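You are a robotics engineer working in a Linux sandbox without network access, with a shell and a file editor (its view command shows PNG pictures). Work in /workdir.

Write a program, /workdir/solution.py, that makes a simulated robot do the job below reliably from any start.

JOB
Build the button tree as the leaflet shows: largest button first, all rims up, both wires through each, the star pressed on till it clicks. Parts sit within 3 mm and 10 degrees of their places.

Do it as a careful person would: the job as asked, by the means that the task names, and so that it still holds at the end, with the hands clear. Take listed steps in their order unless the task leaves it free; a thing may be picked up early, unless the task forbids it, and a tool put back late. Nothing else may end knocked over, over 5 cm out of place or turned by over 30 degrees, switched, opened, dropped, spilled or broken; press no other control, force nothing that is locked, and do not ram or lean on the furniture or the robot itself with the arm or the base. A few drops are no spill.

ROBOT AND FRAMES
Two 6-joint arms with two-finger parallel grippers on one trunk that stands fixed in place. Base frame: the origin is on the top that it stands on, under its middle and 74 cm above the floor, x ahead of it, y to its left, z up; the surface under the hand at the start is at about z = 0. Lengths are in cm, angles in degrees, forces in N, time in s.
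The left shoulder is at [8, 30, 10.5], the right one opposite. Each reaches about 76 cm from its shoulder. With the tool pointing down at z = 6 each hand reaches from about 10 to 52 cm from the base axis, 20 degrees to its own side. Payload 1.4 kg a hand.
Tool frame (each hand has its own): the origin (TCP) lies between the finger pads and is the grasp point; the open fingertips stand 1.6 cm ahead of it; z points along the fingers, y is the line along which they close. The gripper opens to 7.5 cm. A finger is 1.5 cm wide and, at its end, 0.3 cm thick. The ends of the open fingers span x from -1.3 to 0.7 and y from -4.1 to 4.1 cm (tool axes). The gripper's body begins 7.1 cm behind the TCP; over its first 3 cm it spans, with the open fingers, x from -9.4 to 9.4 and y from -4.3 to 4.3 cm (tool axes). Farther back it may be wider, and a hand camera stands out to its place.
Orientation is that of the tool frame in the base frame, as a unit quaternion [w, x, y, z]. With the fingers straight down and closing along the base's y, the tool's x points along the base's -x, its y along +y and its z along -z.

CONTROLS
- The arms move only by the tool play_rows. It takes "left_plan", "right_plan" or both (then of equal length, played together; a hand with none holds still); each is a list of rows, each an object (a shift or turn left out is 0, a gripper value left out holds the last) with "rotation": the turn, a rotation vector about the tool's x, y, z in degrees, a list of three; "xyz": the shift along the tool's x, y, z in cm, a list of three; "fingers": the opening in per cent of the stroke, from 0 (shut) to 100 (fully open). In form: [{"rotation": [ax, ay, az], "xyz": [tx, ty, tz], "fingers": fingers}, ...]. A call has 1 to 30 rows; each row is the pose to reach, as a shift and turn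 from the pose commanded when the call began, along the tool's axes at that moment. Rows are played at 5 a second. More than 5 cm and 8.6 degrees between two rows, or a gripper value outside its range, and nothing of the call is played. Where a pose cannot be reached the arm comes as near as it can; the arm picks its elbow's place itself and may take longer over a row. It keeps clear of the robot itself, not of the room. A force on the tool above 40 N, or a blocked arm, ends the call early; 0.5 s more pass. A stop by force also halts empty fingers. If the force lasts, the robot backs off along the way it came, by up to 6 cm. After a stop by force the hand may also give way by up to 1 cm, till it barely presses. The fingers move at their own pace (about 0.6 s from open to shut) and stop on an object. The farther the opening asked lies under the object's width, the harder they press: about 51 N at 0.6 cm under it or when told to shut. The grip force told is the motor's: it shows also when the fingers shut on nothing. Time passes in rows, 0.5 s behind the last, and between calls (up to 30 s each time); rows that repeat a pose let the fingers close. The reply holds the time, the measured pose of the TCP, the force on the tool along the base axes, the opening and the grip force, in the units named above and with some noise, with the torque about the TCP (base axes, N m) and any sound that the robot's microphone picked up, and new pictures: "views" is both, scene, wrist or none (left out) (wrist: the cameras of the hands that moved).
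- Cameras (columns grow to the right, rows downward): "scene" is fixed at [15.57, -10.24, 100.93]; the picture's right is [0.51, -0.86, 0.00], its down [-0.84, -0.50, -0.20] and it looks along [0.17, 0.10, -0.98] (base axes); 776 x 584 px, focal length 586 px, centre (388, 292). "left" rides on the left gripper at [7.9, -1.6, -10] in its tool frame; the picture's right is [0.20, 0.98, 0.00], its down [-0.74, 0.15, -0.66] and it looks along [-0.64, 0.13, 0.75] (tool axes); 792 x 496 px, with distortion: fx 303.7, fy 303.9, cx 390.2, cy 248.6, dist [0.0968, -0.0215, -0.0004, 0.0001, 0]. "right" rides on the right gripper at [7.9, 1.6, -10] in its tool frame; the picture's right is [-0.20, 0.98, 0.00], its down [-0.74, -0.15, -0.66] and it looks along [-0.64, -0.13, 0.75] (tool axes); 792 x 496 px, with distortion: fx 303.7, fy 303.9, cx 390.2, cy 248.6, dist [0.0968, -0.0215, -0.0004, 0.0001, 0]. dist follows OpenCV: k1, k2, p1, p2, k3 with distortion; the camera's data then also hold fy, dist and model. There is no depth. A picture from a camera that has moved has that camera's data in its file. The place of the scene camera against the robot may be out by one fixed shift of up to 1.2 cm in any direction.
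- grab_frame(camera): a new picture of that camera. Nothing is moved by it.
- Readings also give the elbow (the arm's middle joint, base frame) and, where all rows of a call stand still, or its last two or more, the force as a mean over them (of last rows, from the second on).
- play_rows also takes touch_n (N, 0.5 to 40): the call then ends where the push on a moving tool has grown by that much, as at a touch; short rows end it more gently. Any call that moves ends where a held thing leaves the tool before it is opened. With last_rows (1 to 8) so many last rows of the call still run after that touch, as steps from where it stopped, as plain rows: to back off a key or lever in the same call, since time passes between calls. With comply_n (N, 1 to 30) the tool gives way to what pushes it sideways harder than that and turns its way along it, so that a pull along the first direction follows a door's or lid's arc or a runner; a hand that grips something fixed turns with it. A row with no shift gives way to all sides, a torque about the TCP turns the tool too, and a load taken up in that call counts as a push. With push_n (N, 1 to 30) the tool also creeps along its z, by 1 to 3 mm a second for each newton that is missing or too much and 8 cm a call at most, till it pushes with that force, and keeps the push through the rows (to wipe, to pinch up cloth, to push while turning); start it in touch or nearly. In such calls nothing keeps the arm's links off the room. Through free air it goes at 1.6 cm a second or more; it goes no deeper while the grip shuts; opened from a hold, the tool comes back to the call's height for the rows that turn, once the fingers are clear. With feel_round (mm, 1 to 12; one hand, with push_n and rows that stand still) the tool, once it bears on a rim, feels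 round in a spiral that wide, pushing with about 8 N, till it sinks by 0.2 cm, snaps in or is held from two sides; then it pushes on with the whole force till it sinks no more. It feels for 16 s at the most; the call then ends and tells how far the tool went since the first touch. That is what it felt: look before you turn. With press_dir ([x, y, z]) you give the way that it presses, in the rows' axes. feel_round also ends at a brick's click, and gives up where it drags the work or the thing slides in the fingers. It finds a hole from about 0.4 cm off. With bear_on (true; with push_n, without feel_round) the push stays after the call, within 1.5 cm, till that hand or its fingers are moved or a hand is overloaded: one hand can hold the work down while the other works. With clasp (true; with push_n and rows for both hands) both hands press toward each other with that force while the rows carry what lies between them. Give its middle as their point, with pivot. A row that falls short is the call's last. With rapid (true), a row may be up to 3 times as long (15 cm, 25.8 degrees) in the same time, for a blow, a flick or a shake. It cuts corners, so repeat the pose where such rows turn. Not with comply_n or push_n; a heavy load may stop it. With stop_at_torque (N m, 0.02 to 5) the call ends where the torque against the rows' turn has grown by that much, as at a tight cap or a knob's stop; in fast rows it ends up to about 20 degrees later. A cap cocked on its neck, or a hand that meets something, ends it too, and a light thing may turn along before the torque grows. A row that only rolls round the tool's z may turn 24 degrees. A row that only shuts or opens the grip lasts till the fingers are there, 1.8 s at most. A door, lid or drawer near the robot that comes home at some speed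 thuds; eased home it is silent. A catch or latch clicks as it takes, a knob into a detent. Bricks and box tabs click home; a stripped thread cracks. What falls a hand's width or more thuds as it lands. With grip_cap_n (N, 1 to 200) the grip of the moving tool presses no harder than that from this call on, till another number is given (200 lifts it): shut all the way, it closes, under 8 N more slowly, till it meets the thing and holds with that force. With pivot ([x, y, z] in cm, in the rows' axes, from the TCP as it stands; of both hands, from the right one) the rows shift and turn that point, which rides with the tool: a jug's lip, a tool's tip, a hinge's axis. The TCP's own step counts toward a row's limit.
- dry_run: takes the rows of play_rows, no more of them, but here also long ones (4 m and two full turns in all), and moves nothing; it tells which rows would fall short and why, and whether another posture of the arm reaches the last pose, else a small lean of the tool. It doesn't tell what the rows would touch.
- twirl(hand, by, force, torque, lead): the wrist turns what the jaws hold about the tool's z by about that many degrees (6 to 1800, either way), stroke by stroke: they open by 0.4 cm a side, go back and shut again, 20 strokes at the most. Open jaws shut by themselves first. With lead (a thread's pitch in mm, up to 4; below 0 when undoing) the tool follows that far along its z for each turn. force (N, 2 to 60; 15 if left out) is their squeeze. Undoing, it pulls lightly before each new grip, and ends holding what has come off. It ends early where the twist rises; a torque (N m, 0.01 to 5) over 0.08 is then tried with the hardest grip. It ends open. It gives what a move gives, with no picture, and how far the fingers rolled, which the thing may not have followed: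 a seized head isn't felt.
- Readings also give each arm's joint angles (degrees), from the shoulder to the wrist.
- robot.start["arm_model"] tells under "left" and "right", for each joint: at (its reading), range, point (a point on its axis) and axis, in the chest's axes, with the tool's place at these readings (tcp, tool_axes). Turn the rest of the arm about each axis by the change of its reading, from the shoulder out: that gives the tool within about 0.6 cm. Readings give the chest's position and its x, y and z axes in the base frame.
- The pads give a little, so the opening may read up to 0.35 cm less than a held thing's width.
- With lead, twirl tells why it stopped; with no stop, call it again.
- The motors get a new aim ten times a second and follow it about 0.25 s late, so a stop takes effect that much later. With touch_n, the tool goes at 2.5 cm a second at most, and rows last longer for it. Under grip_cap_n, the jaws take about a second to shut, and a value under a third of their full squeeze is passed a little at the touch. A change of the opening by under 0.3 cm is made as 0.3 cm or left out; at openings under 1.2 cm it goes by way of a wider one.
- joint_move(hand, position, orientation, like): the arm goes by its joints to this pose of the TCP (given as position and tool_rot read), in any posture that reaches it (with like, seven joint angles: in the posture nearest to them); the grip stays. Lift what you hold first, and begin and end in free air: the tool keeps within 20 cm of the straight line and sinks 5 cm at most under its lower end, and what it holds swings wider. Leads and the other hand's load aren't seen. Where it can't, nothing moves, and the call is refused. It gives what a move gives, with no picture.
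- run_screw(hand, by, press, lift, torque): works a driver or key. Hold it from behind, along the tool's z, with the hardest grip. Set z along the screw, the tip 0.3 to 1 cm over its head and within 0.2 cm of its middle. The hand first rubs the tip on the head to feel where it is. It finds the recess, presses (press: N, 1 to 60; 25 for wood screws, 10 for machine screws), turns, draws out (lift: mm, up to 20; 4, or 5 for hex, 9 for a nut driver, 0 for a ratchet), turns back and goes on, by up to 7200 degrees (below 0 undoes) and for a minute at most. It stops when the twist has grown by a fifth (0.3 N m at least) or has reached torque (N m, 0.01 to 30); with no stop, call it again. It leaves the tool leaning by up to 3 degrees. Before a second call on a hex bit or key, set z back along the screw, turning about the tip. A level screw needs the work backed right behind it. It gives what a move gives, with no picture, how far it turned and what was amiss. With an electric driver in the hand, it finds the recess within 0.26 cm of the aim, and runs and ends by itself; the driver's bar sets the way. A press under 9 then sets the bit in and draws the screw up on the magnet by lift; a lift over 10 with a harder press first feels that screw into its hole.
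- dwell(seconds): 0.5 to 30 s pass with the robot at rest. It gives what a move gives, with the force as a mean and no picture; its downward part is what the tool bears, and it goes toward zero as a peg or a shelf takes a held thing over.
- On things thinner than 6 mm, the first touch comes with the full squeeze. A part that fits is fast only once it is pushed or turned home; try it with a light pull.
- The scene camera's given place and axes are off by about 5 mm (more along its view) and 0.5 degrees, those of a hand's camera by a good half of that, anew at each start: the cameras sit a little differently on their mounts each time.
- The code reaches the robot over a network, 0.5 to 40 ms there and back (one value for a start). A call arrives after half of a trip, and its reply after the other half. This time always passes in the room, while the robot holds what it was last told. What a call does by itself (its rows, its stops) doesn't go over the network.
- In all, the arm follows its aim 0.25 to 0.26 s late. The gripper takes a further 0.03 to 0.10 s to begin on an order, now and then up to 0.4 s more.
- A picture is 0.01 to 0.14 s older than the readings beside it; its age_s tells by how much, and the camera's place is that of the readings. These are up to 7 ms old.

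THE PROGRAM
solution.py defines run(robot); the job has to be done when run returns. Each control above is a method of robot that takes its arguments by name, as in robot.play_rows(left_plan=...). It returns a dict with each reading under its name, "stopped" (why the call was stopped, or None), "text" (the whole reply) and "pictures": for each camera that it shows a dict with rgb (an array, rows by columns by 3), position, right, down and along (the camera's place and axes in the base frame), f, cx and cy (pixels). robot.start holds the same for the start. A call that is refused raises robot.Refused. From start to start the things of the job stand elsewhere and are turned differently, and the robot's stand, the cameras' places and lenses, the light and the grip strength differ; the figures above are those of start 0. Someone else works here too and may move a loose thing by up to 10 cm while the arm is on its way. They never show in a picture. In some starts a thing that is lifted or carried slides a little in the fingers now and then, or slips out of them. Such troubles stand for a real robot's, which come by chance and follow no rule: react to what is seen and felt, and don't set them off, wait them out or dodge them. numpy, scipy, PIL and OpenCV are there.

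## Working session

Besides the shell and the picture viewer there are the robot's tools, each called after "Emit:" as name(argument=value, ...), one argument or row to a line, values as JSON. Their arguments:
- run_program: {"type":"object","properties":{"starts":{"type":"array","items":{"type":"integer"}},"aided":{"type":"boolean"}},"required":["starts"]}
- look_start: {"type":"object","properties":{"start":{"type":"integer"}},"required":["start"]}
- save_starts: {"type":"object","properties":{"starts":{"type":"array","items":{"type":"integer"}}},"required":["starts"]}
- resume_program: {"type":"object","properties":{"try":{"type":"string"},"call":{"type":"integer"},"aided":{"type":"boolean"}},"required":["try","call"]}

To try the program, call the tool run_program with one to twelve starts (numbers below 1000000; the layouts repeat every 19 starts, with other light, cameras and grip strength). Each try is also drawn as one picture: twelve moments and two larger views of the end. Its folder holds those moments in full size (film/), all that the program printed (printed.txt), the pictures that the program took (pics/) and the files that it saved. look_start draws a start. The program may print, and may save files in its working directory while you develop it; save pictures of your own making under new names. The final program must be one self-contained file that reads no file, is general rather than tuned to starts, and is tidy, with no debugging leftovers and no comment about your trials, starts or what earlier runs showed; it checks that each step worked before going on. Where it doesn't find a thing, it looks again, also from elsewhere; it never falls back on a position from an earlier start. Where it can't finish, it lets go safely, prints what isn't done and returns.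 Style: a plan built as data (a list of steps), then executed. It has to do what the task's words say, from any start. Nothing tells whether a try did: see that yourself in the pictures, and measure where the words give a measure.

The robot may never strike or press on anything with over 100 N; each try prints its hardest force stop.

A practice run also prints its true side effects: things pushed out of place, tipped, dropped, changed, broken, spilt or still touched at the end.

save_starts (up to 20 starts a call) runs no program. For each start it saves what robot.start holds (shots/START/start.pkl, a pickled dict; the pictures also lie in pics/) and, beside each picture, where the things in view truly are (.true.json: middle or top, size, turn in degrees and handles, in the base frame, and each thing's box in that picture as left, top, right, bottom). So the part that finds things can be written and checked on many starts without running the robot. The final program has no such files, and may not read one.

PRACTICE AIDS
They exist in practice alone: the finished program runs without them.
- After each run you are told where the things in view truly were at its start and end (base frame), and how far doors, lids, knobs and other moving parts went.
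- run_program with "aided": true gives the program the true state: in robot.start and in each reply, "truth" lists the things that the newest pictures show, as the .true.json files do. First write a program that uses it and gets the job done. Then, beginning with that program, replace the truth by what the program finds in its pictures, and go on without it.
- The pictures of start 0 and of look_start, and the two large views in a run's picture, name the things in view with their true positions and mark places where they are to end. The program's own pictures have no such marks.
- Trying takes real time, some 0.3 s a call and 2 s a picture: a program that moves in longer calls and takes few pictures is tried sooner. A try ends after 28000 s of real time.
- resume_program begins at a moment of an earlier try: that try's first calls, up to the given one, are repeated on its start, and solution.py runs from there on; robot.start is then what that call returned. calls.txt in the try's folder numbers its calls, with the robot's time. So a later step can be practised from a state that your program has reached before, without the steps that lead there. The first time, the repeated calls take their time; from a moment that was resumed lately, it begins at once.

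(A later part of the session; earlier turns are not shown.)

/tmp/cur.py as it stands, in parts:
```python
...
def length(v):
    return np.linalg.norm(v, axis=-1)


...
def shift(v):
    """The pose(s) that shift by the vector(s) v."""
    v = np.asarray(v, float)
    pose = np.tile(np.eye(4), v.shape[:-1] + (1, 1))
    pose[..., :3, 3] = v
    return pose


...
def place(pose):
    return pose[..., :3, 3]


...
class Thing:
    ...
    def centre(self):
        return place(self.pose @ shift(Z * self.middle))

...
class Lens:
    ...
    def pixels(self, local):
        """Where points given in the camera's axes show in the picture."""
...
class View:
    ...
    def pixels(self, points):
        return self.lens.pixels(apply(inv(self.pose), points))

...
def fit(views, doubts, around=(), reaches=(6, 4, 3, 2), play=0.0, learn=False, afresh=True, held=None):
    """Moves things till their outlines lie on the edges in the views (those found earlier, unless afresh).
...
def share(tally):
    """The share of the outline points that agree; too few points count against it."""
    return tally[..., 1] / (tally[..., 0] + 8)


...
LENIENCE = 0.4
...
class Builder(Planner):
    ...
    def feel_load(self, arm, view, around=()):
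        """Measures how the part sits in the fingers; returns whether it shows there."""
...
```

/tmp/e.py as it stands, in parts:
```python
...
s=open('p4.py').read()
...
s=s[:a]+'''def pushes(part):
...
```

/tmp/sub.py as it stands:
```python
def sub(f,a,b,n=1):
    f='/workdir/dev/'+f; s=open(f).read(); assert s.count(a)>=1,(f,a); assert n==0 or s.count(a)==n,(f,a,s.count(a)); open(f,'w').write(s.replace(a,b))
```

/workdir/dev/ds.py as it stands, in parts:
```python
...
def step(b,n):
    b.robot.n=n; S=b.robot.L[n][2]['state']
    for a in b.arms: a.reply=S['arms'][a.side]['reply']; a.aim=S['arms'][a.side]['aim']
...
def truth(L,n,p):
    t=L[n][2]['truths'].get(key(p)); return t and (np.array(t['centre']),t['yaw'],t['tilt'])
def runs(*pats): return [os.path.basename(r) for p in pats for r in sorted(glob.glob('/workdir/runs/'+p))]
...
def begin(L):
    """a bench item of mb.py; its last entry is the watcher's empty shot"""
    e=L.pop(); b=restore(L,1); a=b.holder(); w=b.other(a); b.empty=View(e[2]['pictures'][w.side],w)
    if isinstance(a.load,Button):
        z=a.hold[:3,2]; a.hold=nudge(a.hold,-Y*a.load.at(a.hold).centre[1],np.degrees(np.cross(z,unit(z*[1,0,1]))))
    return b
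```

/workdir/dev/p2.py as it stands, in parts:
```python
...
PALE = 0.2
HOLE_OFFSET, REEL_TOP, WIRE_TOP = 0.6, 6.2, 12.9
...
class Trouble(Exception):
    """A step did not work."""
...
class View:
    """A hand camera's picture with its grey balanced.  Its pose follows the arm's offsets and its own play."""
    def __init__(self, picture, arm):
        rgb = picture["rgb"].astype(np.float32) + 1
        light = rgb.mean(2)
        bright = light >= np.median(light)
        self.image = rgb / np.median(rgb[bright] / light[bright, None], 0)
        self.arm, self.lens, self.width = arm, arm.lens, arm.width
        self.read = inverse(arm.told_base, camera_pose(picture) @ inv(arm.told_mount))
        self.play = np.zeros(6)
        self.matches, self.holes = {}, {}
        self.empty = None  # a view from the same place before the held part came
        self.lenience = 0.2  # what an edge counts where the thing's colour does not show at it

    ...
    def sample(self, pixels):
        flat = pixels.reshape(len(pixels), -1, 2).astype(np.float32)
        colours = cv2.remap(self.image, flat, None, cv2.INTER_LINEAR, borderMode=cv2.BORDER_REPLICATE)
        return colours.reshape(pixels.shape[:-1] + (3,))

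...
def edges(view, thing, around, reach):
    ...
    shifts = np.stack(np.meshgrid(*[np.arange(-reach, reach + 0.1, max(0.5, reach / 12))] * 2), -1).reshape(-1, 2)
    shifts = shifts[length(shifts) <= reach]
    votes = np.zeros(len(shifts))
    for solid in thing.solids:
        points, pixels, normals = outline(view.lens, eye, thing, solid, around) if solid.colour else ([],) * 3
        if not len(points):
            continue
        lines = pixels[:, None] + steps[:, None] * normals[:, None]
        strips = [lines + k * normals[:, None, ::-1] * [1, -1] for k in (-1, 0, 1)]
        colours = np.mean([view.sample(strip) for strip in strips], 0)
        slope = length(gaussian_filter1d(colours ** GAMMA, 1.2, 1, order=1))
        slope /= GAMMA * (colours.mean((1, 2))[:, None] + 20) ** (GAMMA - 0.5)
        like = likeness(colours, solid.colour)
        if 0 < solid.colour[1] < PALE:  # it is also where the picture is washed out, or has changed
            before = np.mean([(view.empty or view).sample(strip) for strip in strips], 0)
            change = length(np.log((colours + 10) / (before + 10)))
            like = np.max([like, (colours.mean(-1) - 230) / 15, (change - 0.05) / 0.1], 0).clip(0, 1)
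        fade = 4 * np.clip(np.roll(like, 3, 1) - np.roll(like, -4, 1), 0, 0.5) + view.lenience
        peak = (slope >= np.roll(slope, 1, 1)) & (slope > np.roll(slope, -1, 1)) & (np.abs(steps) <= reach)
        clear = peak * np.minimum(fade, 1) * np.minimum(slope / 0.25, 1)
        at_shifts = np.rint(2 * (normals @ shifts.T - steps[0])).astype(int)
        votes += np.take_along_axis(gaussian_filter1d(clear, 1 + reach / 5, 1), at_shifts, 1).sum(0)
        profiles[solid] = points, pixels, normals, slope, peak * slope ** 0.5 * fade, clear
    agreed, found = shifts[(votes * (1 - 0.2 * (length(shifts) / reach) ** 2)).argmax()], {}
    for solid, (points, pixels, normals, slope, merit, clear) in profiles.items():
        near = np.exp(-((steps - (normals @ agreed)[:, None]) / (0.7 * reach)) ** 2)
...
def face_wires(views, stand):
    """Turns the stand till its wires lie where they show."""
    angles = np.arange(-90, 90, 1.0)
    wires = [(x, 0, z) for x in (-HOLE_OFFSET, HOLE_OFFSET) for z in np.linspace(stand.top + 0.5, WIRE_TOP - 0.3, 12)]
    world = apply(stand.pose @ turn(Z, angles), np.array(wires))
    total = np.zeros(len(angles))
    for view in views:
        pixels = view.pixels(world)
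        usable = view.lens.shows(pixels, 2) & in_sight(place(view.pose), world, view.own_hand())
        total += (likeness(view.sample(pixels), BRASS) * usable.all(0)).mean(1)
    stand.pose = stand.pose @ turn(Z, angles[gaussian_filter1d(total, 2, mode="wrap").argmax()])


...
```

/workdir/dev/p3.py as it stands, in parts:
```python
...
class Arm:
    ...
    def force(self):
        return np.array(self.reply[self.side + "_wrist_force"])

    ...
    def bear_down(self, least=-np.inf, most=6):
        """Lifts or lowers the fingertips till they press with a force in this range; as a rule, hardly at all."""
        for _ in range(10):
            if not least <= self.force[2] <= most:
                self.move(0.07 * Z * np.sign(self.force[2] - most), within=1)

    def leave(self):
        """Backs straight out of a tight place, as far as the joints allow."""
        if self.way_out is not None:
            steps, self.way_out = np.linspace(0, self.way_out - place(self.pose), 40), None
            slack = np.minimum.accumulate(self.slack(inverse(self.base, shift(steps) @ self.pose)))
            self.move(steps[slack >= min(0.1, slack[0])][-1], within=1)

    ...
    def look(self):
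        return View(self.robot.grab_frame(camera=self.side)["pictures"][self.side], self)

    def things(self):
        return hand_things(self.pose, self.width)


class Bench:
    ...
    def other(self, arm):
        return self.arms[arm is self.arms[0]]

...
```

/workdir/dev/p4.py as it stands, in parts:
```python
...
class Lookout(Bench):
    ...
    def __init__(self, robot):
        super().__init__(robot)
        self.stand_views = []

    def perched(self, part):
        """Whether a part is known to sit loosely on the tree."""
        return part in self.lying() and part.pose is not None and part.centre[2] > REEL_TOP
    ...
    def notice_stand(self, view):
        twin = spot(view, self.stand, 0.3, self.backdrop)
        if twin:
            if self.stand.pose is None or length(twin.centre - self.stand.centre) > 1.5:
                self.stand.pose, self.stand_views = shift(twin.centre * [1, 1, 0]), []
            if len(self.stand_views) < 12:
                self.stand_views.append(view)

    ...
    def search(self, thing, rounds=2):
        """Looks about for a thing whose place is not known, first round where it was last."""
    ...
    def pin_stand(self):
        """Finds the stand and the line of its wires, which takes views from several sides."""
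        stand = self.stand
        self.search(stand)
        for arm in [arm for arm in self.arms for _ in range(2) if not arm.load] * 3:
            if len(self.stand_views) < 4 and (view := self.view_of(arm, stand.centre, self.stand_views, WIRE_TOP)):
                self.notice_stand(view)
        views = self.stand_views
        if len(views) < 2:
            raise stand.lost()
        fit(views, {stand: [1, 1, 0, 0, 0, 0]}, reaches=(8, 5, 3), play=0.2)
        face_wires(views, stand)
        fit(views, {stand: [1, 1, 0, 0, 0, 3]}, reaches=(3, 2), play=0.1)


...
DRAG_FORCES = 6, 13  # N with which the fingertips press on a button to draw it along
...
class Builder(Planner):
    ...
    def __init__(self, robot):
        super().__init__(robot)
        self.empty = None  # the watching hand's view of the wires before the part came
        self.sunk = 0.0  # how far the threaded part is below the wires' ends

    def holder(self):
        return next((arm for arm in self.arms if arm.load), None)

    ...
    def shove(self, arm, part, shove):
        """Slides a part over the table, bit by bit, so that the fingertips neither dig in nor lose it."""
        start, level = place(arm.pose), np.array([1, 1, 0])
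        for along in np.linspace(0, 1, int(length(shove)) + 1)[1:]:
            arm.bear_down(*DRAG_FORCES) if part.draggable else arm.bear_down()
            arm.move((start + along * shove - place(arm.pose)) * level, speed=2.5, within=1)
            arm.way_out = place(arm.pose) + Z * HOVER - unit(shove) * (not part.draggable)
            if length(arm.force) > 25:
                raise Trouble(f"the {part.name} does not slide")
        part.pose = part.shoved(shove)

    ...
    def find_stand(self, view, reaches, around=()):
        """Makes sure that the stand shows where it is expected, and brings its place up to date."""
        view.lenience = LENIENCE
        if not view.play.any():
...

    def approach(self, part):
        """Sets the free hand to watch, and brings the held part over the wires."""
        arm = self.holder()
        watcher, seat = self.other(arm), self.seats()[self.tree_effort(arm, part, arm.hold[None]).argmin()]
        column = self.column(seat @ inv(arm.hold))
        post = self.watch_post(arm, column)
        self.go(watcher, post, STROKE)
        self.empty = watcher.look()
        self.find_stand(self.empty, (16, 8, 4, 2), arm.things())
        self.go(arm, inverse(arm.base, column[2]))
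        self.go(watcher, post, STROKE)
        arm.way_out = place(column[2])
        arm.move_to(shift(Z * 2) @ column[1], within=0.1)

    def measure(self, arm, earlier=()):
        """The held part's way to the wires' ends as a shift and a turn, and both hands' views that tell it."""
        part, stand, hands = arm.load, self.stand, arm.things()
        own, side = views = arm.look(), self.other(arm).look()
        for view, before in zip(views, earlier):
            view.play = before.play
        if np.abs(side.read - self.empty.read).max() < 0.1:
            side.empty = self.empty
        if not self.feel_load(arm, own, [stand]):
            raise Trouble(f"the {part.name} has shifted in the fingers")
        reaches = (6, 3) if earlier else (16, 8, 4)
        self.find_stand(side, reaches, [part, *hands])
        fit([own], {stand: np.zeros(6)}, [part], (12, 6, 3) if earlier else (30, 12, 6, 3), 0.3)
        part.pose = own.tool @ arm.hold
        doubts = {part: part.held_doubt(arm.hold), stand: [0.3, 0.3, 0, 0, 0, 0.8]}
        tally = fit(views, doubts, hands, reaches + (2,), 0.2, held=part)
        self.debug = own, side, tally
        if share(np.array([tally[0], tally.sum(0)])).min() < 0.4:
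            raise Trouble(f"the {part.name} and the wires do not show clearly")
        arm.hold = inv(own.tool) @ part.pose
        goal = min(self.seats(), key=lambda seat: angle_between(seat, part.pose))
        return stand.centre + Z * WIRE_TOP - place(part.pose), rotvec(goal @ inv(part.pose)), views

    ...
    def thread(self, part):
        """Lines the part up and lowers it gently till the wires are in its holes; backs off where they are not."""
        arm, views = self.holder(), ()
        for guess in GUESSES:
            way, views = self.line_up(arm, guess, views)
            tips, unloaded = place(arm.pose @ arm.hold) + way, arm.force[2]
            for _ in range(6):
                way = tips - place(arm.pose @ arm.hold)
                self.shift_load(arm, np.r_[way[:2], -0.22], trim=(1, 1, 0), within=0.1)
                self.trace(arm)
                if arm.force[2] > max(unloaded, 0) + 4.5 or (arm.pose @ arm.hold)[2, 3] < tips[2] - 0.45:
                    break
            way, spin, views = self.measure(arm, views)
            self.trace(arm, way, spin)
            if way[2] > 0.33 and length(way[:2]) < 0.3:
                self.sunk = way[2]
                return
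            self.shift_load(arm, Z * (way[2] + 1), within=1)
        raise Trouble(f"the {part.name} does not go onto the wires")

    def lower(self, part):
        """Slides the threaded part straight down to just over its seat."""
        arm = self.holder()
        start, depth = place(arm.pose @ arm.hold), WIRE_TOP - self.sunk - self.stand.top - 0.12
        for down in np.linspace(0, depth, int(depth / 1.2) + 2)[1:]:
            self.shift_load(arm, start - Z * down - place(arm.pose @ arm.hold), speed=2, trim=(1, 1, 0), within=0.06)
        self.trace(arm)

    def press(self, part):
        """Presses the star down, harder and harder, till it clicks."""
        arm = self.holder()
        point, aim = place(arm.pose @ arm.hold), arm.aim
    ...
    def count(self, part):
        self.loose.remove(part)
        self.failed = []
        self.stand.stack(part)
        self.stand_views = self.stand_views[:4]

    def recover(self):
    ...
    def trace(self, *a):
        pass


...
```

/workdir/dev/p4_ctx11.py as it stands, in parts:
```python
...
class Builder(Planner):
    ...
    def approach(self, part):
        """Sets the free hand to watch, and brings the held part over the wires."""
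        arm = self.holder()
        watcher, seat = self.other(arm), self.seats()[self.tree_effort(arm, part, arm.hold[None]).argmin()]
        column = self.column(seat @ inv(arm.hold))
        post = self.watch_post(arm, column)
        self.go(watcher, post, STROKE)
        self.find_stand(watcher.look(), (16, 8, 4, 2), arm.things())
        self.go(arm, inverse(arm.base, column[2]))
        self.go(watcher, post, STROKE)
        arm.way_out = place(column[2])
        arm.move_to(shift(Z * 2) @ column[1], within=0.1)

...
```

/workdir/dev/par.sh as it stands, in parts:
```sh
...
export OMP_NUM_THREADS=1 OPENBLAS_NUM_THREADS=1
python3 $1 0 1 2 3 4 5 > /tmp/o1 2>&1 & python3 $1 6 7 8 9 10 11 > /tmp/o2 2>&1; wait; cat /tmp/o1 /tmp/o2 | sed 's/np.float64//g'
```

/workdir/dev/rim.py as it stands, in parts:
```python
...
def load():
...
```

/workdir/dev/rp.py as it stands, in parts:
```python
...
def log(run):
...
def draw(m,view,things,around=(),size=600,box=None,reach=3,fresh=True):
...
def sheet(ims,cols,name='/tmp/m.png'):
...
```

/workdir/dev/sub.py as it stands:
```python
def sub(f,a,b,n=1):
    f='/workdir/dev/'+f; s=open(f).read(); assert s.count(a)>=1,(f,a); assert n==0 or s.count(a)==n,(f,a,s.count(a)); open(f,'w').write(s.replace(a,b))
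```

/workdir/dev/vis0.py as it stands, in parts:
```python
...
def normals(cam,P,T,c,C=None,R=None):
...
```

```bash
cd /workdir/dev && cat hook.py h2.py ds.py sum.sh build.sh; cat mb.py; ls ../ | head -50
```

```text
# ======== dev hooks
import pickle, time
np.set_printoptions(precision=2,suppress=True,linewidth=170)
_f=None
def say(*a):
    global _f
    if _f is None: _f=open('say.txt','w')
    print(*a,file=_f,flush=True)
class Tap:
    def __init__(s,robot):
        s.r=robot; s.start=robot.start; s.Refused=robot.Refused; s.truth={}; s.n=0
        s.f=None if hasattr(robot,'replaying') and robot.replaying is True else open('replay.pkl','wb'); s.rec('start',{},robot.start)
    def rec(s,name,k,o):
        for t in o.get('truth') or []: s.truth[t['size'][0] if t['name']=='coat button' else t['name']]=t
        if s.f: pickle.dump((name,k,dict(o,**(dict(state=export(s.b),truths=dict(s.truth)) if name=='grab_frame' else {}))),s.f); s.f.flush()
        if 't' in o: s.t=o['t']
        return o
    def __getattr__(s,name):
        def f(**k):
            s.n+=1; return s.rec(name,k,getattr(s.r,name)(**k))
        return f
def pkey(p): return p and (round(2*p.radius,1) if isinstance(p,Button) else 'tree '+p.name)
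def export(b):
    import inspect
    return dict(tag=[f.function for f in inspect.stack(0)[2:9] if f.function not in ('g','f','look','rec','<lambda>')],backdrop=tuple(b.backdrop),stand=b.stand.pose,top=b.stand.top,
        loose={pkey(p):(p.pose,p.distance) for p in b.loose},more={pkey(p):(p.fallen,p.lost_at,[list(r) for r in p.reliefs]) for p in b.loose},
        arms={a.side:dict(errors=a.errors,mount=a.mount,hold=a.hold,first_hold=a.first_hold,load=pkey(a.load),aim=a.aim,reply={k:v for k,v in a.reply.items() if k not in('pictures','truth')}) for a in b.arms})

import traceback, functools
TAP=None
key=pkey
def tr(p):
    t=TAP.truth.get(key(p))
    return t and (np.array(t['centre']),t['yaw'],t['tilt'])
def logged(cls,name,after=None):
    f=getattr(cls,name)
    @functools.wraps(f)
    def g(s,*a,**k):
        c=time.process_time(); n=TAP.n
        try: r=f(s,*a,**k)
        except Trouble as e:
            say(f'[{TAP.t:.0f}s #{TAP.n}] {name} TROUBLE {e}'); raise
        x=''
        if after:
            try: x=after(s,r,*a,**k)
            except Exception as e: x='hookerr '+repr(e)
        if x is not None: say(f'[{TAP.t:.0f}s #{n}-{TAP.n} cpu{time.process_time()-c:.1f}] {name}',x)
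        return r
    setattr(cls,name,g)
def err(p):
    t=tr(p)
    if p.pose is None: return f'{p.name}: none'
    if not t: return f'{p.name}: {p.centre}'
    return f'{p.name}: e{(p.centre-t[0])[:2]} z{p.pose[2,3]:.2f} yaw e{wrap(bearing(p.pose[:3,0])-t[1],180):.0f}'
def a_survey(s,r): return '\n  '.join([f'backdrop {place(s.backdrop.leaflet)} {rotvec(s.backdrop.leaflet)[2]:.0f} {s.backdrop.boxes}']+[f'{a.side} {a.errors}' for a in s.arms]+[err(p) for p in [s.stand]+s.loose])
def a_close(s,r,arm,part,tool,back,*a):
    return f'{part.name} {arm.side} w {arm.width} at {place(tool)} tilt {np.degrees(np.arccos(min(1,-tool[2,2]))):.0f} q {arm.q.round()} {err(part)} F {arm.force}'
def a_feel(s,r,arm,view,around=()):
    if len(around): return None
    p=arm.load; return f'{r} seen {s.seen:.2f} hold {place(arm.hold)} w {arm.width} tilt {np.degrees(np.arccos(min(1,p.pose[2,2]))):.1f} {err(p)} truth {tr(p)}'
def a_pin(s,r):
    x=err(s.stand)
    if x!=getattr(s,'lastpin',0): s.lastpin=x; return x+f' n{len(s.stand_views)}'
def a_trace(s,arm,way=None,spin=None):
    p=arm.load; t,st=tr(p),tr(s.stand); f=np.array(arm.reply[arm.side+'_wrist_force'])
    x=f'true way {(st[0]-t[0])[:2]} z {t[0][2]} yaw {wrap(st[1]-t[1],180):.0f} tilt {t[2]}' if t and st else ''
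    if way is not None: x=f'way {way} spin {spin.round(1)} sh {share(s.debug[2]).ravel()} '+x
    say(f'   #{TAP.n}',x,'F',f,arm.heard[-1])
Builder.trace=a_trace
logged(Builder,'inspect',lambda s,r,a:f'relief {[(np.array(r)*100).round(1).tolist() for r in a.load.reliefs]} above {from_above(a.hold)}' if isinstance(a.load,Button) and (a.load.fallen or np.median(a.load.reliefs[0] or 0)<.04) else None)
logged(Builder,'survey',a_survey); logged(Builder,'close_in',a_close); logged(Builder,'feel_load',a_feel); logged(Builder,'meeting',lambda s,r,g:np.array(s.dbg))
logged(Builder,'pin_stand',a_pin); logged(Builder,'hover',lambda s,r,p:f'cost {r.cost:.1f} {r.arm.side} shove {r.shove}'); logged(Builder,'shut_on',lambda *a:None)
for nm in ('approach','thread','press','put_aside','hand_over','recover','give_up'): logged(Builder,nm)
for nm in ('take','fetch','lower','let_go','check'): logged(Builder,nm,lambda *a:None)
logged(Builder,'is_seated',lambda s,r,p,v:f'{r} z {s.debug[1].pose[2,3]:.2f} {share(s.debug[2]).ravel()} truth {tr(p)}')
_i0=Builder.__init__
def _i(s,robot): TAP.b=s; _i0(s,robot)
Builder.__init__=_i
_run=run
def run(robot):
    global TAP
    TAP=Tap(robot)
    try: _run(TAP)
    except Exception as e:
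        say(traceback.format_exc()); print('EXC',repr(e)[:100])
    say('end t',TAP.t,'calls',TAP.n,'cpu',time.process_time())
# snapshots with the present code: from ds import *
from dv import *
from rp import log
import rp,glob,os
class Stub:
    def __init__(s,L): s.L=L; s.start=L[0][2]; s.n=0
    def grab_frame(s,camera):
        while s.L[s.n][0]!='grab_frame' or s.L[s.n][1]['camera']!=camera: s.n+=1
        s.n+=1; return s.L[s.n-1][2]
def key(p): return round(2*p.radius,1) if isinstance(p,Button) else 'tree '+p.name
def shots(L,*tags): return [n for n,e in enumerate(L) if 'state' in e[2] and tuple(e[2]['state']['tag'][:len(tags)])==tags]
def step(b,n):
    b.robot.n=n; S=b.robot.L[n][2]['state']
    for a in b.arms: a.reply=S['arms'][a.side]['reply']; a.aim=S['arms'][a.side]['aim']
def restore(L,n):
    b=Builder(Stub(L)); S=L[n][2]['state']; step(b,n); b.backdrop=Backdrop(*S['backdrop']) if 'backdrop' in S else Backdrop(shift(X*(S['depth']+3.5)),S['depth']+5.5); b.stand.pose=S['stand']; P={key(p):p for p in b.loose}
    for k,p in P.items():
        if k in S['loose']: p.pose,p.distance=S['loose'][k]; p.fallen,p.lost_at,_=S.get('more',{}).get(k,(False,None,0))
        else:
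            b.loose.remove(p)
            b.stand.stack(p)
    for a in b.arms:
        A=S['arms'][a.side]; a.set_errors(A['errors']); a.mount,a.hold,a.load=A['mount'],A['hold'],P.get(A['load'])
        if a.load:
            if A.get('first_hold') is not None: a.first_hold=A['first_hold']
            elif isinstance(a.load,Button) and from_above(a.hold):
                H,c=a.load.top_holds(); a.first_hold=H[(angle_between(H,a.hold)+100*c).argmin()]
            elif from_above(a.hold):
                H,c=a.load.top_holds(); a.first_hold=a.hold=H[angle_between(H,a.hold).argmin()]
            else: a.first_hold=a.hold
    return b
def truth(L,n,p):
    t=L[n][2]['truths'].get(key(p)); return t and (np.array(t['centre']),t['yaw'],t['tilt'])
def runs(*pats): return [os.path.basename(r) for p in pats for r in sorted(glob.glob('/workdir/runs/'+p))]
M=types.SimpleNamespace(apply=apply,edges=edges)
def show(*a,**k): return rp.draw(M,*a,**k)
def begin(L):
    """a bench item of mb.py; its last entry is the watcher's empty shot"""
    e=L.pop(); b=restore(L,1); a=b.holder(); w=b.other(a); b.empty=View(e[2]['pictures'][w.side],w)
    if isinstance(a.load,Button):
        z=a.hold[:3,2]; a.hold=nudge(a.hold,-Y*a.load.at(a.hold).centre[1],np.degrees(np.cross(z,unit(z*[1,0,1]))))
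    return b
#!/bin/sh
# short account of runs: ./sum.sh 029
cd /workdir/runs
for d in $1*; do echo "== $d drops $(grep -c '^DROP' $d/say.txt) slips $(grep -c 'approach TROUBLE.*left the t\|hand_over TROUBLE.*left the t\|put_aside TROUBLE.*left the t' $d/say.txt) shoves $(grep -c 'hover cost.*shove \[' $d/say.txt) seated $(grep 'is_seated True' $d/say.txt | sed 's/.*, \([0-9]*\))$/\1/' | tr '\n' ' ') $(tail -1 $d/say.txt | cut -c1-30)"; grep -E "Error|hookerr" $d/say.txt | head -3; done
#!/bin/sh
cd /workdir/dev; cat p1.py p2.py p3.py p4.py hook.py h2.py $* > ../solution.py; python3 -m py_compile ../solution.py
# replay bench for Builder.measure: python3 mb.py mk RUNS.. | python3 mb.py run [sizes]
from ds import *
import multiprocessing as mp
RESET=False
def mk(r):
    L=log(r); ns=shots(L,'measure'); seqs=[]; 
    if not ns or not L[ns[0]][2].get('truths'): return
    grabs=[n for n,e in enumerate(L) if 'state' in e[2]]
    for i,n in enumerate(grabs):
        if n in ns:
            if grabs[i-1] in ns: seqs[-1].append(n)
            else: seqs.append([n])
    for s in seqs:
        S=L[s[0]][2]['state']; k=[a['load'] for a in S['arms'].values() if a['load']][0]
        e=max(n for n in grabs if n<s[0] and L[n][2]['state']['tag'][0]=='approach')
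        pickle.dump([L[0]]+[L[n] for n in s]+[L[e]],open(f'/workdir/mb/{r}_{s[0]}_{str(k).replace(" ","")}.pkl','wb'))
def job(f):
    L=pickle.load(open(f,'rb')); b=begin(L); a=b.holder(); p=a.load; views=(); out=[]
    for n in range(1,len(L)-1,2):
        step(b,n+1); b.robot.n=n; t,st=truth(L,n+1,p),truth(L,n+1,b.stand)
        try:
            way,spin,views=b.measure(a,views)
            c=b.stand.centre-p.centre-(st[0]-t[0]); tilt=np.degrees(np.arccos(min(1,p.pose[2,2])))
            out.append([length(c[:2]),abs(p.centre[2]-t[0][2]),abs(tilt-t[2]),abs(wrap(spin[2]-st[1]+t[1],180)),share(b.debug[2])[1,0],n==1,*share(b.debug[2]).ravel()[[0,1,3]]])
        except Trouble: out.append([np.nan]*9); b.stand.pose=L[n][2]['state']['stand']; a.hold=L[min(n+2,len(L)-1)][2]['state']['arms'][a.side]['hold'] if RESET else a.hold; views=()
    return os.path.basename(f)[:-4],np.array(out)
if __name__=='__main__':
    if sys.argv[1]=='mk':
        os.makedirs('/workdir/mb',exist_ok=True); [mk(r) for r in runs(*sys.argv[2:])]
    else:
        F=sorted(f for k in (sys.argv[2:] or ['']) for f in glob.glob(f'/workdir/mb/*{k}.pkl')); R=mp.Pool(2).map(job,F,1)
        for k in sorted({n.split('_')[-1] for n,_ in R}):
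            A=np.vstack([o for n,o in R if n.endswith(k)]); bad=np.isnan(A[:,0]); G=A[~bad]
            print(k,len(A),'fail',bad.sum(),'gross',((G[:,0]>.25)|(G[:,2]>6)|(G[:,3]>6)).sum(),'xy',np.percentile(G[:,0],[50,90,99]),'z',np.percentile(G[:,1],[90]),'tilt',np.percentile(G[:,2],[50,90,99]).round(1),'yaw',np.percentile(G[:,3],[90,99]).round(1),'sh',np.percentile(G[:,4],[2,10,50]),'first',np.percentile(G[G[:,5]>0,0],[50,90,100]),'min sh',G[:,6:].min(0),'own stand',np.percentile(G[:,7],[2,10]))
        print([(n[:-4],int(np.isnan(o[:,0]).sum()),int(((o[:,0]>.25)|(o[:,2]>6)|(o[:,3]>6)).sum())) for n,o in R if not((o[:,0]<=.25)&(o[:,2]<=6)&(o[:,3]<=6)).all()][:22])
__pycache__
dev
mb
pics
runs
shots
solution.py
start0
```

```bash
cd /workdir/dev && export OMP_NUM_THREADS=1 && cat > lw.py <<'E'
# forces during lower
from ds import *
rows=[]
for r in runs(*sys.argv[1:]):
    L=log(r); grabs=[n for n,e in enumerate(L) if 'state' in e[2]]
    for a,b in zip(grabs,grabs[1:]):
        S=L[a][2]['state']
        if S['tag'][0]=='measure' and S['tag'][1]=='thread' and L[b][2]['state']['tag'][0] not in('measure',):
            side=[k for k,v in S['arms'].items() if v['load']][0]; load=S['arms'][side]['load']
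            z0=S['arms'][side]['reply'][side+'_position'][2]; f0=S['arms'][side]['reply'][side+'_wrist_force']; seq=[]; cmd=0
            for n in range(a+1,b):
                k=L[n][1].get(side+'_plan')
                if not k or 'fingers' in k[0]: break
                o=L[n][2]; seq.append((z0-o[side+'_position'][2],*o[side+'_wrist_force']))
            if seq and 'star' not in str(load):
                seq=np.array(seq); rows.append((r,a,load,f0[2],seq))
print(len(rows))
m=np.array([s[s[:,0]<s[-1,0]-0.5,3].max(initial=-9) for *_,s in rows]); print('max Fz before last',np.percentile(m,[10,50,90,99,100]))
d=np.array([s[s[:,0]<s[-1,0]-0.5,3].max(initial=-9)-f for *_,f,s in rows]); print('rise',np.percentile(d,[10,50,90,99,100]))
print('f0',np.percentile([x[3] for x in rows],[1,10,50,90,99]))
for k in np.argsort(-m)[:5]: print(rows[k][:4]); print(rows[k][4][:,[0,3]].T[:,:14].round(1))
E
python3 lw.py '030*' '031*' '023*'; grep -n "3.2" ../runs/031_start310/say.txt | head; sed -n '/3.2 cm button.*seen/,+22p' ../runs/031_start310/say.txt | cut -c1-190 | head -40
```

```text
209
max Fz before last [ 0.28  1.3   1.9   2.59 15.4 ]
rise [-1.04  0.3   1.3   2.18  9.6 ]
f0 [-0.39  0.3   0.9   1.7   5.53]
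('031_start310', 499, 3.2, 5.8)
[[ 0.2  0.2  0.2  1.1  1.1  1.1  1.2  1.2]
 [15.4 14.9 15.4 34.  30.9 31.1 30.8 31.8]]
('030_start310', 804, 3.2, 6.9)
[[ 0.5  0.5  0.5  0.5  0.5  2.8  3.   3.2  3.5  3.5]
 [13.9 14.9 12.1 12.3 11.1 12.5 14.9 18.6 20.4 25.8]]
('023_start125', 321, 4.3, 1.2)
[[1.3 2.5 3.5 3.5]
 [2.6 0.8 0.8 0.5]]
('030_start304', 140, 5.3, 0.9)
[[ 0.8  1.   1.   2.   2.   2.   2.   2.   2.9  2.9  2.9  2.9  2.8  3.8]
 [ 1.   0.2  0.3  0.2  1.3  0.8 -0.2  0.1  1.1  0.8 -1.3 -1.  -0.2  2.5]]
('031_start310', 185, 4.8, 0.6)
[[1.1 2.2 2.3 3.2 4.6]
 [1.6 2.2 0.5 1.2 6.3]]
10:  3.2 cm button: e[0.38 0.25] z0.00 yaw e1
22:   #57 way [-0.03 -0.08 -0.39] spin [ 0.7 -0.8 -0.1] sh [0.8  0.84 0.65 0.85] true way [ 0.  -0.1] z 13.7 yaw 0 tilt 1 F [-2.5 -3.2 -1.1] 
24:   #66 true way [ 0.1 -0.1] z 13.2 yaw 0 tilt 1 F [-0.5  0.1 -2.1] 
53:[194s #157-157 cpu0.0] feel_load True seen 0.89 hold [ 0.47 -0.    1.82] w 4.67 tilt 1.0 4.8 cm button: e[0.33 0.08] z3.96 yaw e2 truth (array([43.2, 30.1,  4.4]), 161.0, 0)
69:[248s #213-213 cpu0.3] pin_stand stand: e[0.17 0.09] z-0.00 yaw e-0 n5
84:[289s #253-253 cpu0.3] pin_stand stand: e[0.18 0.11] z-0.00 yaw e-0 n4
86:[301s #253-269 cpu0.1] close_in 3.8 cm button left w 5.54 at [35.94 28.89  1.77] tilt 25 q [ -5.  -0.  40.  30.   8. -17.] 3.8 cm button: e[0.39 0.15] z-0.11 yaw e0 F [-6.2  2.4  4.4]
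97:   #302 way [0.04 0.05 0.64] spin [-1.3 -0.4  2.5] sh [0.87 0.74 0.75 0.74] true way [0.1 0. ] z 12.6 yaw 1 tilt 1 F [ 0.2 -1.5  0.9] 
98:[327s #277-302 cpu1.9] thread 
104:[355s #316-328 cpu0.1] close_in 3.2 cm button right w 4.99 at [45.92 -1.51  1.77] tilt 25 q [ 35.  39. -14.  47.  18. -44.] 3.2 cm button: e[0.   0.35] z-0.04 yaw e1 F [1.9 1.5 5.2]
[1576s #929] hover TROUBLE the 3.2 cm button is not to be seen
[1576s #929] take TROUBLE the 3.2 cm button is not to be seen
[1576s #929] fetch TROUBLE the 3.2 cm button is not to be seen
[1576s #929-929 cpu0.0] recover 
[1576s #929-929 cpu1.0] pin_stand stand: e[ 0.21 -0.06] z-0.00 yaw e0 n12
[1667s #962] hover TROUBLE the 3.2 cm button lies where no hand can take it
[1667s #962] take TROUBLE the 3.2 cm button lies where no hand can take it
[1667s #962] fetch TROUBLE the 3.2 cm button lies where no hand can take it
[1667s #962-962 cpu0.0] recover 
[1667s #962-962 cpu1.0] pin_stand stand: e[ 0.22 -0.06] z-0.00 yaw e0 n12
[1740s #987] hover TROUBLE the 3.2 cm button lies where no hand can take it
[1740s #987] take TROUBLE the 3.2 cm button lies where no hand can take it
[1740s #987] fetch TROUBLE the 3.2 cm button lies where no hand can take it
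[1740s #987-987 cpu0.0] recover 
[1755s #991-991 cpu1.0] pin_stand stand: e[ 0.23 -0.06] z-0.00 yaw e0 n12
[1847s #1025] hover TROUBLE the 3.2 cm button lies where no hand can take it
[1847s #1025] take TROUBLE the 3.2 cm button lies where no hand can take it
[1847s #1025] fetch TROUBLE the 3.2 cm button lies where no hand can take it
[1847s #1025-1025 cpu0.0] recover 
[1852s #1025-1026 cpu0.0] give_up 
end t 1852.5 calls 1026 cpu 268.341163305
```

```bash
cd /workdir/dev && export OMP_NUM_THREADS=1 && cat > th.py <<'E'
# the hand's descent in thread against the truth
from ds import *
import re
rows=[]
for r in runs(*sys.argv[1:]):
    L=log(r); grabs=[n for n,e in enumerate(L) if 'state' in e[2]]
    for a,b in zip(grabs,grabs[1:]):
        A,B=L[a][2]['state'],L[b][2]['state']
        if A['tag'][:2]==['measure','line_up'] and B['tag'][:2]==['measure','thread']:
            side=[k for k,v in A['arms'].items() if v['load']][0]; load=A['arms'][side]['load']
            ra,rb=A['arms'][side]['reply'],B['arms'][side]['reply']
            ta,tb=L[a][2]['truths'].get(load),L[b+1][2]['truths'].get(load)
            mid=0.4 if 'star' not in str(load) else 2.2
            rows.append((r,b,load,ra[side+'_position'][2]-rb[side+'_position'][2],ta['centre'][2]-mid-12.9,12.9-tb['centre'][2]+mid,rb[side+'_wrist_force'][2]-max(ra[side+'_wrist_force'][2],0)))
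for star in (0,1):
    R=[x for x in rows if ('star' in str(x[2]))==star]; A=np.array([x[3:] for x in R]); print('star',star,len(A))
    print(' pressed', [(x[0][-7:],x[2],*np.round(x[3:],1)) for x in R if x[6]>4.5][:14])
    F=A[A[:,3]<=4.5]; print(' free: descent-gap',np.percentile(F[:,0]-F[:,1],[0,10,50,100]),'true depth',np.percentile(F[:,2],[0,10,50,100]))
E
python3 th.py '030*' '031*' '023*' | sed 's/np.float64//g'
```

```text
star 0 215
 pressed [('tart310', 3.2, (0.1), (0.1), (-0.1), (5.8)), ('tart310', 3.2, (0.5), (0.3), (0.1), (5.8)), ('tart310', 3.2, (0.4), (0.2), (0.1), (6.7)), ('tart310', 3.2, (0.7), (0.4), (0.3), (6.9)), ('tart310', 3.2, (0.2), (0.1), (-0.0), (7.4)), ('tart310', 3.2, (0.2), (0.3), (-0.0), (6.6)), ('tart310', 3.2, (0.5), (0.4), (0.1), (5.8)), ('tart114', 3.2, (0.4), (0.4), (-0.0), (7.8)), ('tart114', 3.2, (0.3), (0.2), (-0.0), (5.1))]
 free: descent-gap [0.36 0.46 0.57 0.9 ] true depth [0.4 0.5 0.6 0.9]
star 1 78
 pressed [('tart309', 'tree star', (0.7), (0.4), (0.2), (8.0)), ('tart314', 'tree star', (0.4), (0.4), (0.0), (7.2)), ('tart314', 'tree star', (0.3), (0.3), (0.0), (6.8)), ('tart314', 'tree star', (0.3), (0.3), (0.0), (12.4)), ('tart314', 'tree star', (0.4), (0.4), (0.0), (9.6)), ('tart314', 'tree star', (0.3), (0.3), (0.0), (6.3)), ('tart314', 'tree star', (0.5), (0.4), (0.0), (7.0)), ('tart314', 'tree star', (0.3), (0.3), (0.0), (7.5)), ('tart314', 'tree star', (0.4), (0.3), (0.0), (6.4)), ('tart314', 'tree star', (0.4), (0.4), (0.0), (6.3)), ('tart314', 'tree star', (0.3), (0.4), (0.0), (5.1)), ('tart314', 'tree star', (0.5), (0.4), (0.0), (5.9)), ('tart314', 'tree star', (0.4), (0.3), (0.0), (10.8)), ('tart314', 'tree star', (0.4), (0.4), (0.0), (7.6))]
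 free: descent-gap [0.35 0.39 0.49 0.75] true depth [0.3 0.4 0.5 0.8]
```

```bash
cd /workdir/dev && export OMP_NUM_THREADS=1 && for f in p1 p2 p3 p4; do cp $f.py ${f}_ctx12.py; done && python3 - <<'E'
from sub import sub
sub('p2.py','''        self.empty = None  # a view from the same place before the held part came
''','')
sub('p2.py','''        if 0 < solid.colour[1] < PALE:  # it is also where the picture is washed out, or has changed
            before = np.mean([(view.empty or view).sample(strip) for strip in strips], 0)
            change = length(np.log((colours + 10) / (before + 10)))
            like = np.max([like, (colours.mean(-1) - 230) / 15, (change - 0.05) / 0.1], 0).clip(0, 1)
''','''        if 0 < solid.colour[1] < PALE:  # a pale thing washes out in strong light
            like = np.maximum(like, (colours.mean(-1) - 230) / 15).clip(0, 1)
''')
sub('p2.py','''        strips = [lines + k * normals[:, None, ::-1] * [1, -1] for k in (-1, 0, 1)]
        colours = np.mean([view.sample(strip) for strip in strips], 0)
''','''        colours = np.mean([view.sample(lines + k * normals[:, None, ::-1] * [1, -1]) for k in (-1, 0, 1)], 0)
''')
sub('p2.py','np.linspace(stand.top + 0.5, WIRE_TOP - 0.3, 12)','np.linspace(stand.top + 0.2, WIRE_TOP - 0.3, 12)')
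sub('p4.py','''        self.empty = None  # the watching hand's view of the wires before the part came
''','')
sub('p4.py','''        self.empty = watcher.look()
        self.find_stand(self.empty, (16, 8, 4, 2), arm.things())
''','''        self.find_stand(watcher.look(), (16, 8, 4, 2), arm.things())
''')
sub('p4.py','''        if np.abs(side.read - self.empty.read).max() < 0.1:
            side.empty = self.empty
''','')
sub('p4.py','''        self.stand_views = []

''','''        self.stand_views = []
        self.proved = None  # the stand's pose when a part last went onto its wires

''')
sub('p4.py','''length(twin.centre - self.stand.centre) > 1.5:''','''length(twin.centre - self.stand.centre) > 1.2:''')
sub('p4.py','''        """Finds the stand and the line of its wires, which takes views from several sides."""
        stand = self.stand
        self.search(stand)
''','''        """Finds the stand and the line of its wires; unless it has stayed put, that takes views from several sides."""
        stand = self.stand
        self.search(stand)
        if self.proved is not None and length(stand.centre - place(self.proved)) < 1.5:
            stand.pose = shift(stand.centre - place(self.proved)) @ self.proved
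            return
''')
sub('p4.py','''        self.stand_views = self.stand_views[:4]
''','''        self.stand_views, self.proved = [], self.stand.pose
''')
sub('p4.py','''stand: [0.3, 0.3, 0, 0, 0, 0.8]}''','''stand: [0.3, 0.3, 0, 0, 0, 0.3 + 0.15 * (WIRE_TOP - stand.top)]}''')
sub('p4.py','''            tips, unloaded = place(arm.pose @ arm.hold) + way, arm.force[2]
''','''            tips, touch = place(arm.pose @ arm.hold) + way, max(arm.force[2], 0) + 4.5
''')
sub('p4.py','''arm.force[2] > max(unloaded, 0) + 4.5 or''','''arm.force[2] > touch or''')
sub('p4.py','''            if way[2] > 0.33 and length(way[:2]) < 0.3:''','''            if arm.force[2] <= touch and way[2] > 0.3 and length(way[:2]) < 0.3:''')
sub('p4.py','''speed=2, trim=(1, 1, 0), within=0.06)
        self.trace(arm)
''','''speed=2, trim=(1, 1, 0), within=0.06)
            if arm.force[2] > 12 and down < depth - 0.6:
                arm.leave()
                raise Trouble(f"the {part.name} sticks on the wires")
        self.trace(arm)
''')
sub('p4.py','''            arm.bear_down(*DRAG_FORCES) if part.draggable else arm.bear_down()
''','''            arm.bear_down(*DRAG_FORCES * part.draggable)
''')
sub('ds.py','''w=b.other(a); b.empty=View(e[2]['pictures'][w.side],w)''','pass')
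E
grep -n "bear_down" p3.py p4.py; time python3 mb.py run
```

```text
p3.py:196:    def bear_down(self, least=-np.inf, most=6):
p4.py:382:            arm.bear_down()
p4.py:396:            arm.bear_down(*DRAG_FORCES * part.draggable)
2.6 176 fail 0 gross 5 xy [0.06 0.11 0.15] z [0.08] tilt [  0.5   1.2 177.7] yaw [3.6 5.9] sh [0.47 0.54 0.68] first [0.07 0.11 0.15] min sh [0.66 0.65 0.45] own stand [0.67 0.7 ]
3.2 297 fail 0 gross 10 xy [0.08 0.14 0.22] z [0.09] tilt [0.4 1.1 1.9] yaw [4.3 6.2] sh [0.28 0.36 0.55] first [0.07 0.13 0.35] min sh [0.56 0.62 0.47] own stand [0.65 0.7 ]
3.8 191 fail 1 gross 2 xy [0.06 0.1  0.14] z [0.07] tilt [0.4 0.8 1.7] yaw [2.3 5.4] sh [0.54 0.6  0.72] first [0.07 0.09 0.11] min sh [0.54 0.64 0.53] own stand [0.67 0.69]
4.3 187 fail 0 gross 1 xy [0.06 0.1  0.15] z [0.08] tilt [0.4 1.2 2.2] yaw [2.7 4.2] sh [0.49 0.6  0.74] first [0.06 0.11 0.16] min sh [0.7  0.57 0.54] own stand [0.61 0.67]
4.8 193 fail 0 gross 2 xy [0.06 0.1  0.17] z [0.09] tilt [0.4 0.8 2.1] yaw [2.6 3.9] sh [0.43 0.55 0.7 ] first [0.07 0.11 0.25] min sh [0.54 0.48 0.65] own stand [0.54 0.64]
5.3 207 fail 0 gross 1 xy [0.05 0.1  0.15] z [0.08] tilt [0.4 1.  2.1] yaw [2.5 4.4] sh [0.46 0.6  0.76] first [0.07 0.12 0.13] min sh [0.54 0.67 0.69] own stand [0.74 0.77]
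5.8 210 fail 1 gross 0 xy [0.05 0.1  0.16] z [0.08] tilt [0.4 0.8 1.6] yaw [2.2 4. ] sh [0.43 0.5  0.66] first [0.05 0.1  0.17] min sh [0.48 0.79 0.71] own stand [0.81 0.83]
treestar 386 fail 5 gross 206 xy [0.06 0.1  0.14] z [0.44] tilt [0.4 0.9 1.1] yaw [24.  24.8] sh [0.62 0.66 0.74] first [0.06 0.11 0.12] min sh [0.72 0.57 0.41] own stand [0.62 0.66]
[('023_start118_295', 1, 0), ('023_start118_414', 0, 1), ('023_start118_495_tree', 0, 4), ('023_start126_267', 0, 1), ('023_start132_130', 0, 1), ('024_start201_1237', 0, 4), ('024_start204_370', 0, 2), ('024_start204_606_tree', 3, 0), ('029_start225_381', 0, 2), ('030_start310_380', 0, 1), ('031_start310_339', 0, 8), ('031_start313_39', 1, 0), ('031_start313_504_tree', 1, 0), ('031_start314_1062_tree', 0, 22), ('031_start314_1208_tree', 0, 20), ('031_start314_1318_tree', 0, 21), ('031_start314_1455_tree', 0, 24), ('031_start314_1593_tree', 0, 17), ('031_start314_446_tree', 0, 17), ('031_start314_541_tree', 0, 19), ('031_start314_664_tree', 0, 22), ('031_start314_800_tree', 0, 20)]
real	6m46.678s
user	12m49.116s
sys	0m8.284s
```

```bash
cd /workdir/dev && export OMP_NUM_THREADS=1 && python3 - <<'E'
from sub import sub
sub('p4.py','''        start, level = place(arm.pose), np.array([1, 1, 0])
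''','''        start, level, forces = place(arm.pose), np.array([1, 1, 0]), DRAG_FORCES if part.draggable else ()
''')
sub('p4.py','''arm.bear_down(*DRAG_FORCES * part.draggable)''','''arm.bear_down(*forces)''')
E
diff p4_ctx12.py p4.py | grep -c '^[<>]'; cat mv2.py; cat > mf.py <<'E'
# why bench items fail
from ds import *
for it in sys.argv[1:]:
    L=pickle.load(open(glob.glob(f'/workdir/mb/{it}*.pkl')[0],'rb')); b=begin(L); a=b.holder(); p=a.load; views=()
    for n in range(1,len(L)-1,2):
        step(b,n+1); b.robot.n=n; b.debug=None
        try: way,spin,views=b.measure(a,views); print(it,n,'ok',share(b.debug[2]).ravel().round(2),b.debug[2][...,0].ravel())
        except Trouble as e: print(it,n,e,round(b.seen,2),b.debug and (share(b.debug[2]).ravel().round(2),b.debug[2][...,0].ravel())); b.stand.pose=L[n][2]['state']['stand']; views=()
E
python3 mf.py 023_start118_295 024_start204_606 031_start313_39_ 031_start313_504
```

```text
31
# show a bench item: python3 mv2.py FILEPAT [pairs]
from ds import *
f=glob.glob('/workdir/mb/'+sys.argv[1]+'*')[0]
L=pickle.load(open(f,'rb')); b=begin(L); a=b.holder(); p=a.load; views=(); ims=[]
for n in range(1,len(L)-1,2):
    step(b,n+1); b.robot.n=n; t,st=truth(L,n+1,p),truth(L,n+1,b.stand); b.debug=None
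    try:
        way,spin,views=b.measure(a,views); r='ok'
        c=b.stand.centre-p.centre-(st[0]-t[0]); tilt=np.degrees(np.arccos(min(1,p.pose[2,2])))
        print(n,'err',c[:2],'z %.2f'%(p.centre[2]-t[0][2]),'tilt %.1f/%s'%(tilt,t[2]),'yaw %.1f'%wrap(spin[2]-st[1]+t[1],180),share(b.debug[2]).ravel(),'seen %.2f'%b.seen,'yaw part %.1f stand %.1f'%(wrap(bearing(p.pose[:3,0])-t[1],180),wrap(bearing(b.stand.pose[:3,0])-st[1],180)))
    except Trouble as e:
        print(n,e,b.debug and share(b.debug[2]).ravel()); b.stand.pose=L[n][2]['state']['stand'] if b.stand.pose is None else b.stand.pose; views=()
    if b.debug and len(ims)<2*int(sys.argv[2] if len(sys.argv)>2 else 3):
        for v in b.debug[:2]:
            px=v.pixels(p.centre[None])[0]; r=3.2*304/length(place(v.pose)-p.centre)
            ims.append(draw(v,[p,b.stand],a.things(),box=np.r_[px-r,px+r],size=380))
sheet(ims,4)
023_start118_295 1 the stand is not where it was 0.81 None
024_start204_606 1 the stand is not where it was 0.88 None
024_start204_606 3 the stand is not where it was 0.87 None
024_start204_606 5 the stand is not where it was 0.85 None
024_start204_606 7 ok [0.85 0.64 0.79 0.41] [ 59. 506.  78. 424.]
024_start204_606 9 ok [0.84 0.66 0.78 0.53] [ 57. 502.  75. 424.]
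024_start204_606 11 ok [0.86 0.71 0.72 0.69] [ 56. 496.  78. 395.]
031_start313_39_ 1 the stand is not where it was 0.78 None
031_start313_504 1 the star and the wires do not show clearly 0.89 (array([0.56, 0.19, 0.31, 0.7 ]), array([ 64., 264.,  58., 399.]))
```

```bash
cd /workdir/dev && export OMP_NUM_THREADS=1 && cat > sv.py <<'E'
# the stand in the side view of a bench item, before and after find_stand
from ds import *
ims=[]
for it in sys.argv[1:]:
    L=pickle.load(open(glob.glob(f'/workdir/mb/{it}*.pkl')[0],'rb')); b=begin(L); a=b.holder(); p=a.load
    step(b,2); b.robot.n=1; own,side=a.look(),b.other(a).look(); b.feel_load(a,own,[b.stand]); around=[p,*a.things()]
    st=truth(L,2,b.stand); print(it,'stand err',b.stand.centre[:2]-st[0][:2],'dist',length(place(side.pose)-b.stand.centre-Z*6))
    px=side.pixels((b.stand.centre+Z*7)[None])[0]; r=10*304/length(place(side.pose)-b.stand.centre-Z*7)
    ims.append(draw(side,[b.stand],around,box=np.r_[px-r,px+r],size=380))
    side.lenience=LENIENCE
    t=fit([side], {b.stand: np.zeros(6)}, around, (30,), 0.6); print(share(t),side.play)
    t=fit([side], {b.stand: [0.5, 0.5, 0, 0, 0, 0]}, around, (16,8,4), 0.2); print(share(t),t,side.play)
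    ims.append(draw(side,[b.stand],around,box=np.r_[px-r,px+r],size=380))
sheet(ims,4)
E
python3 sv.py 023_start118_295 024_start204_606 031_start313_39_ 031_start313_504
```

```text
023_start118_295 stand err [0.34 0.66] dist 23.333729620823792
[[0.24]] [ 0.14  0.02 -0.02 -0.05 -0.   -0.04]
[[0.34]] [[[365.   128.68]]] [ 0.16 -0.03 -0.05  0.05 -0.11 -0.05]
024_start204_606 stand err [0.38 0.07] dist 22.830761161372877
[[0.19]] [ 0.04  0.37  0.21  0.08 -0.14 -0.52]
[[0.39]] [[[422.   168.51]]] [ 0.04  0.39  0.31 -0.08 -0.21 -0.59]
031_start313_39_ stand err [-2.57 -6.5 ] dist 28.8609895944769
[[0.03]] [ 0.37  0.55  0.52  0.11  0.29 -0.13]
[[0.06]] [[[275.    18.01]]] [ 0.4   0.73  0.77  0.24  0.35 -0.14]
031_start313_504 stand err [ 0.04 -0.36] dist 24.216120281553906
[[0.32]] [-0.44 -0.18  0.13  0.06 -0.43 -0.01]
[[0.56]] [[[402.   227.83]]] [-0.43 -0.18  0.22 -0.11 -0.6   0.02]
```

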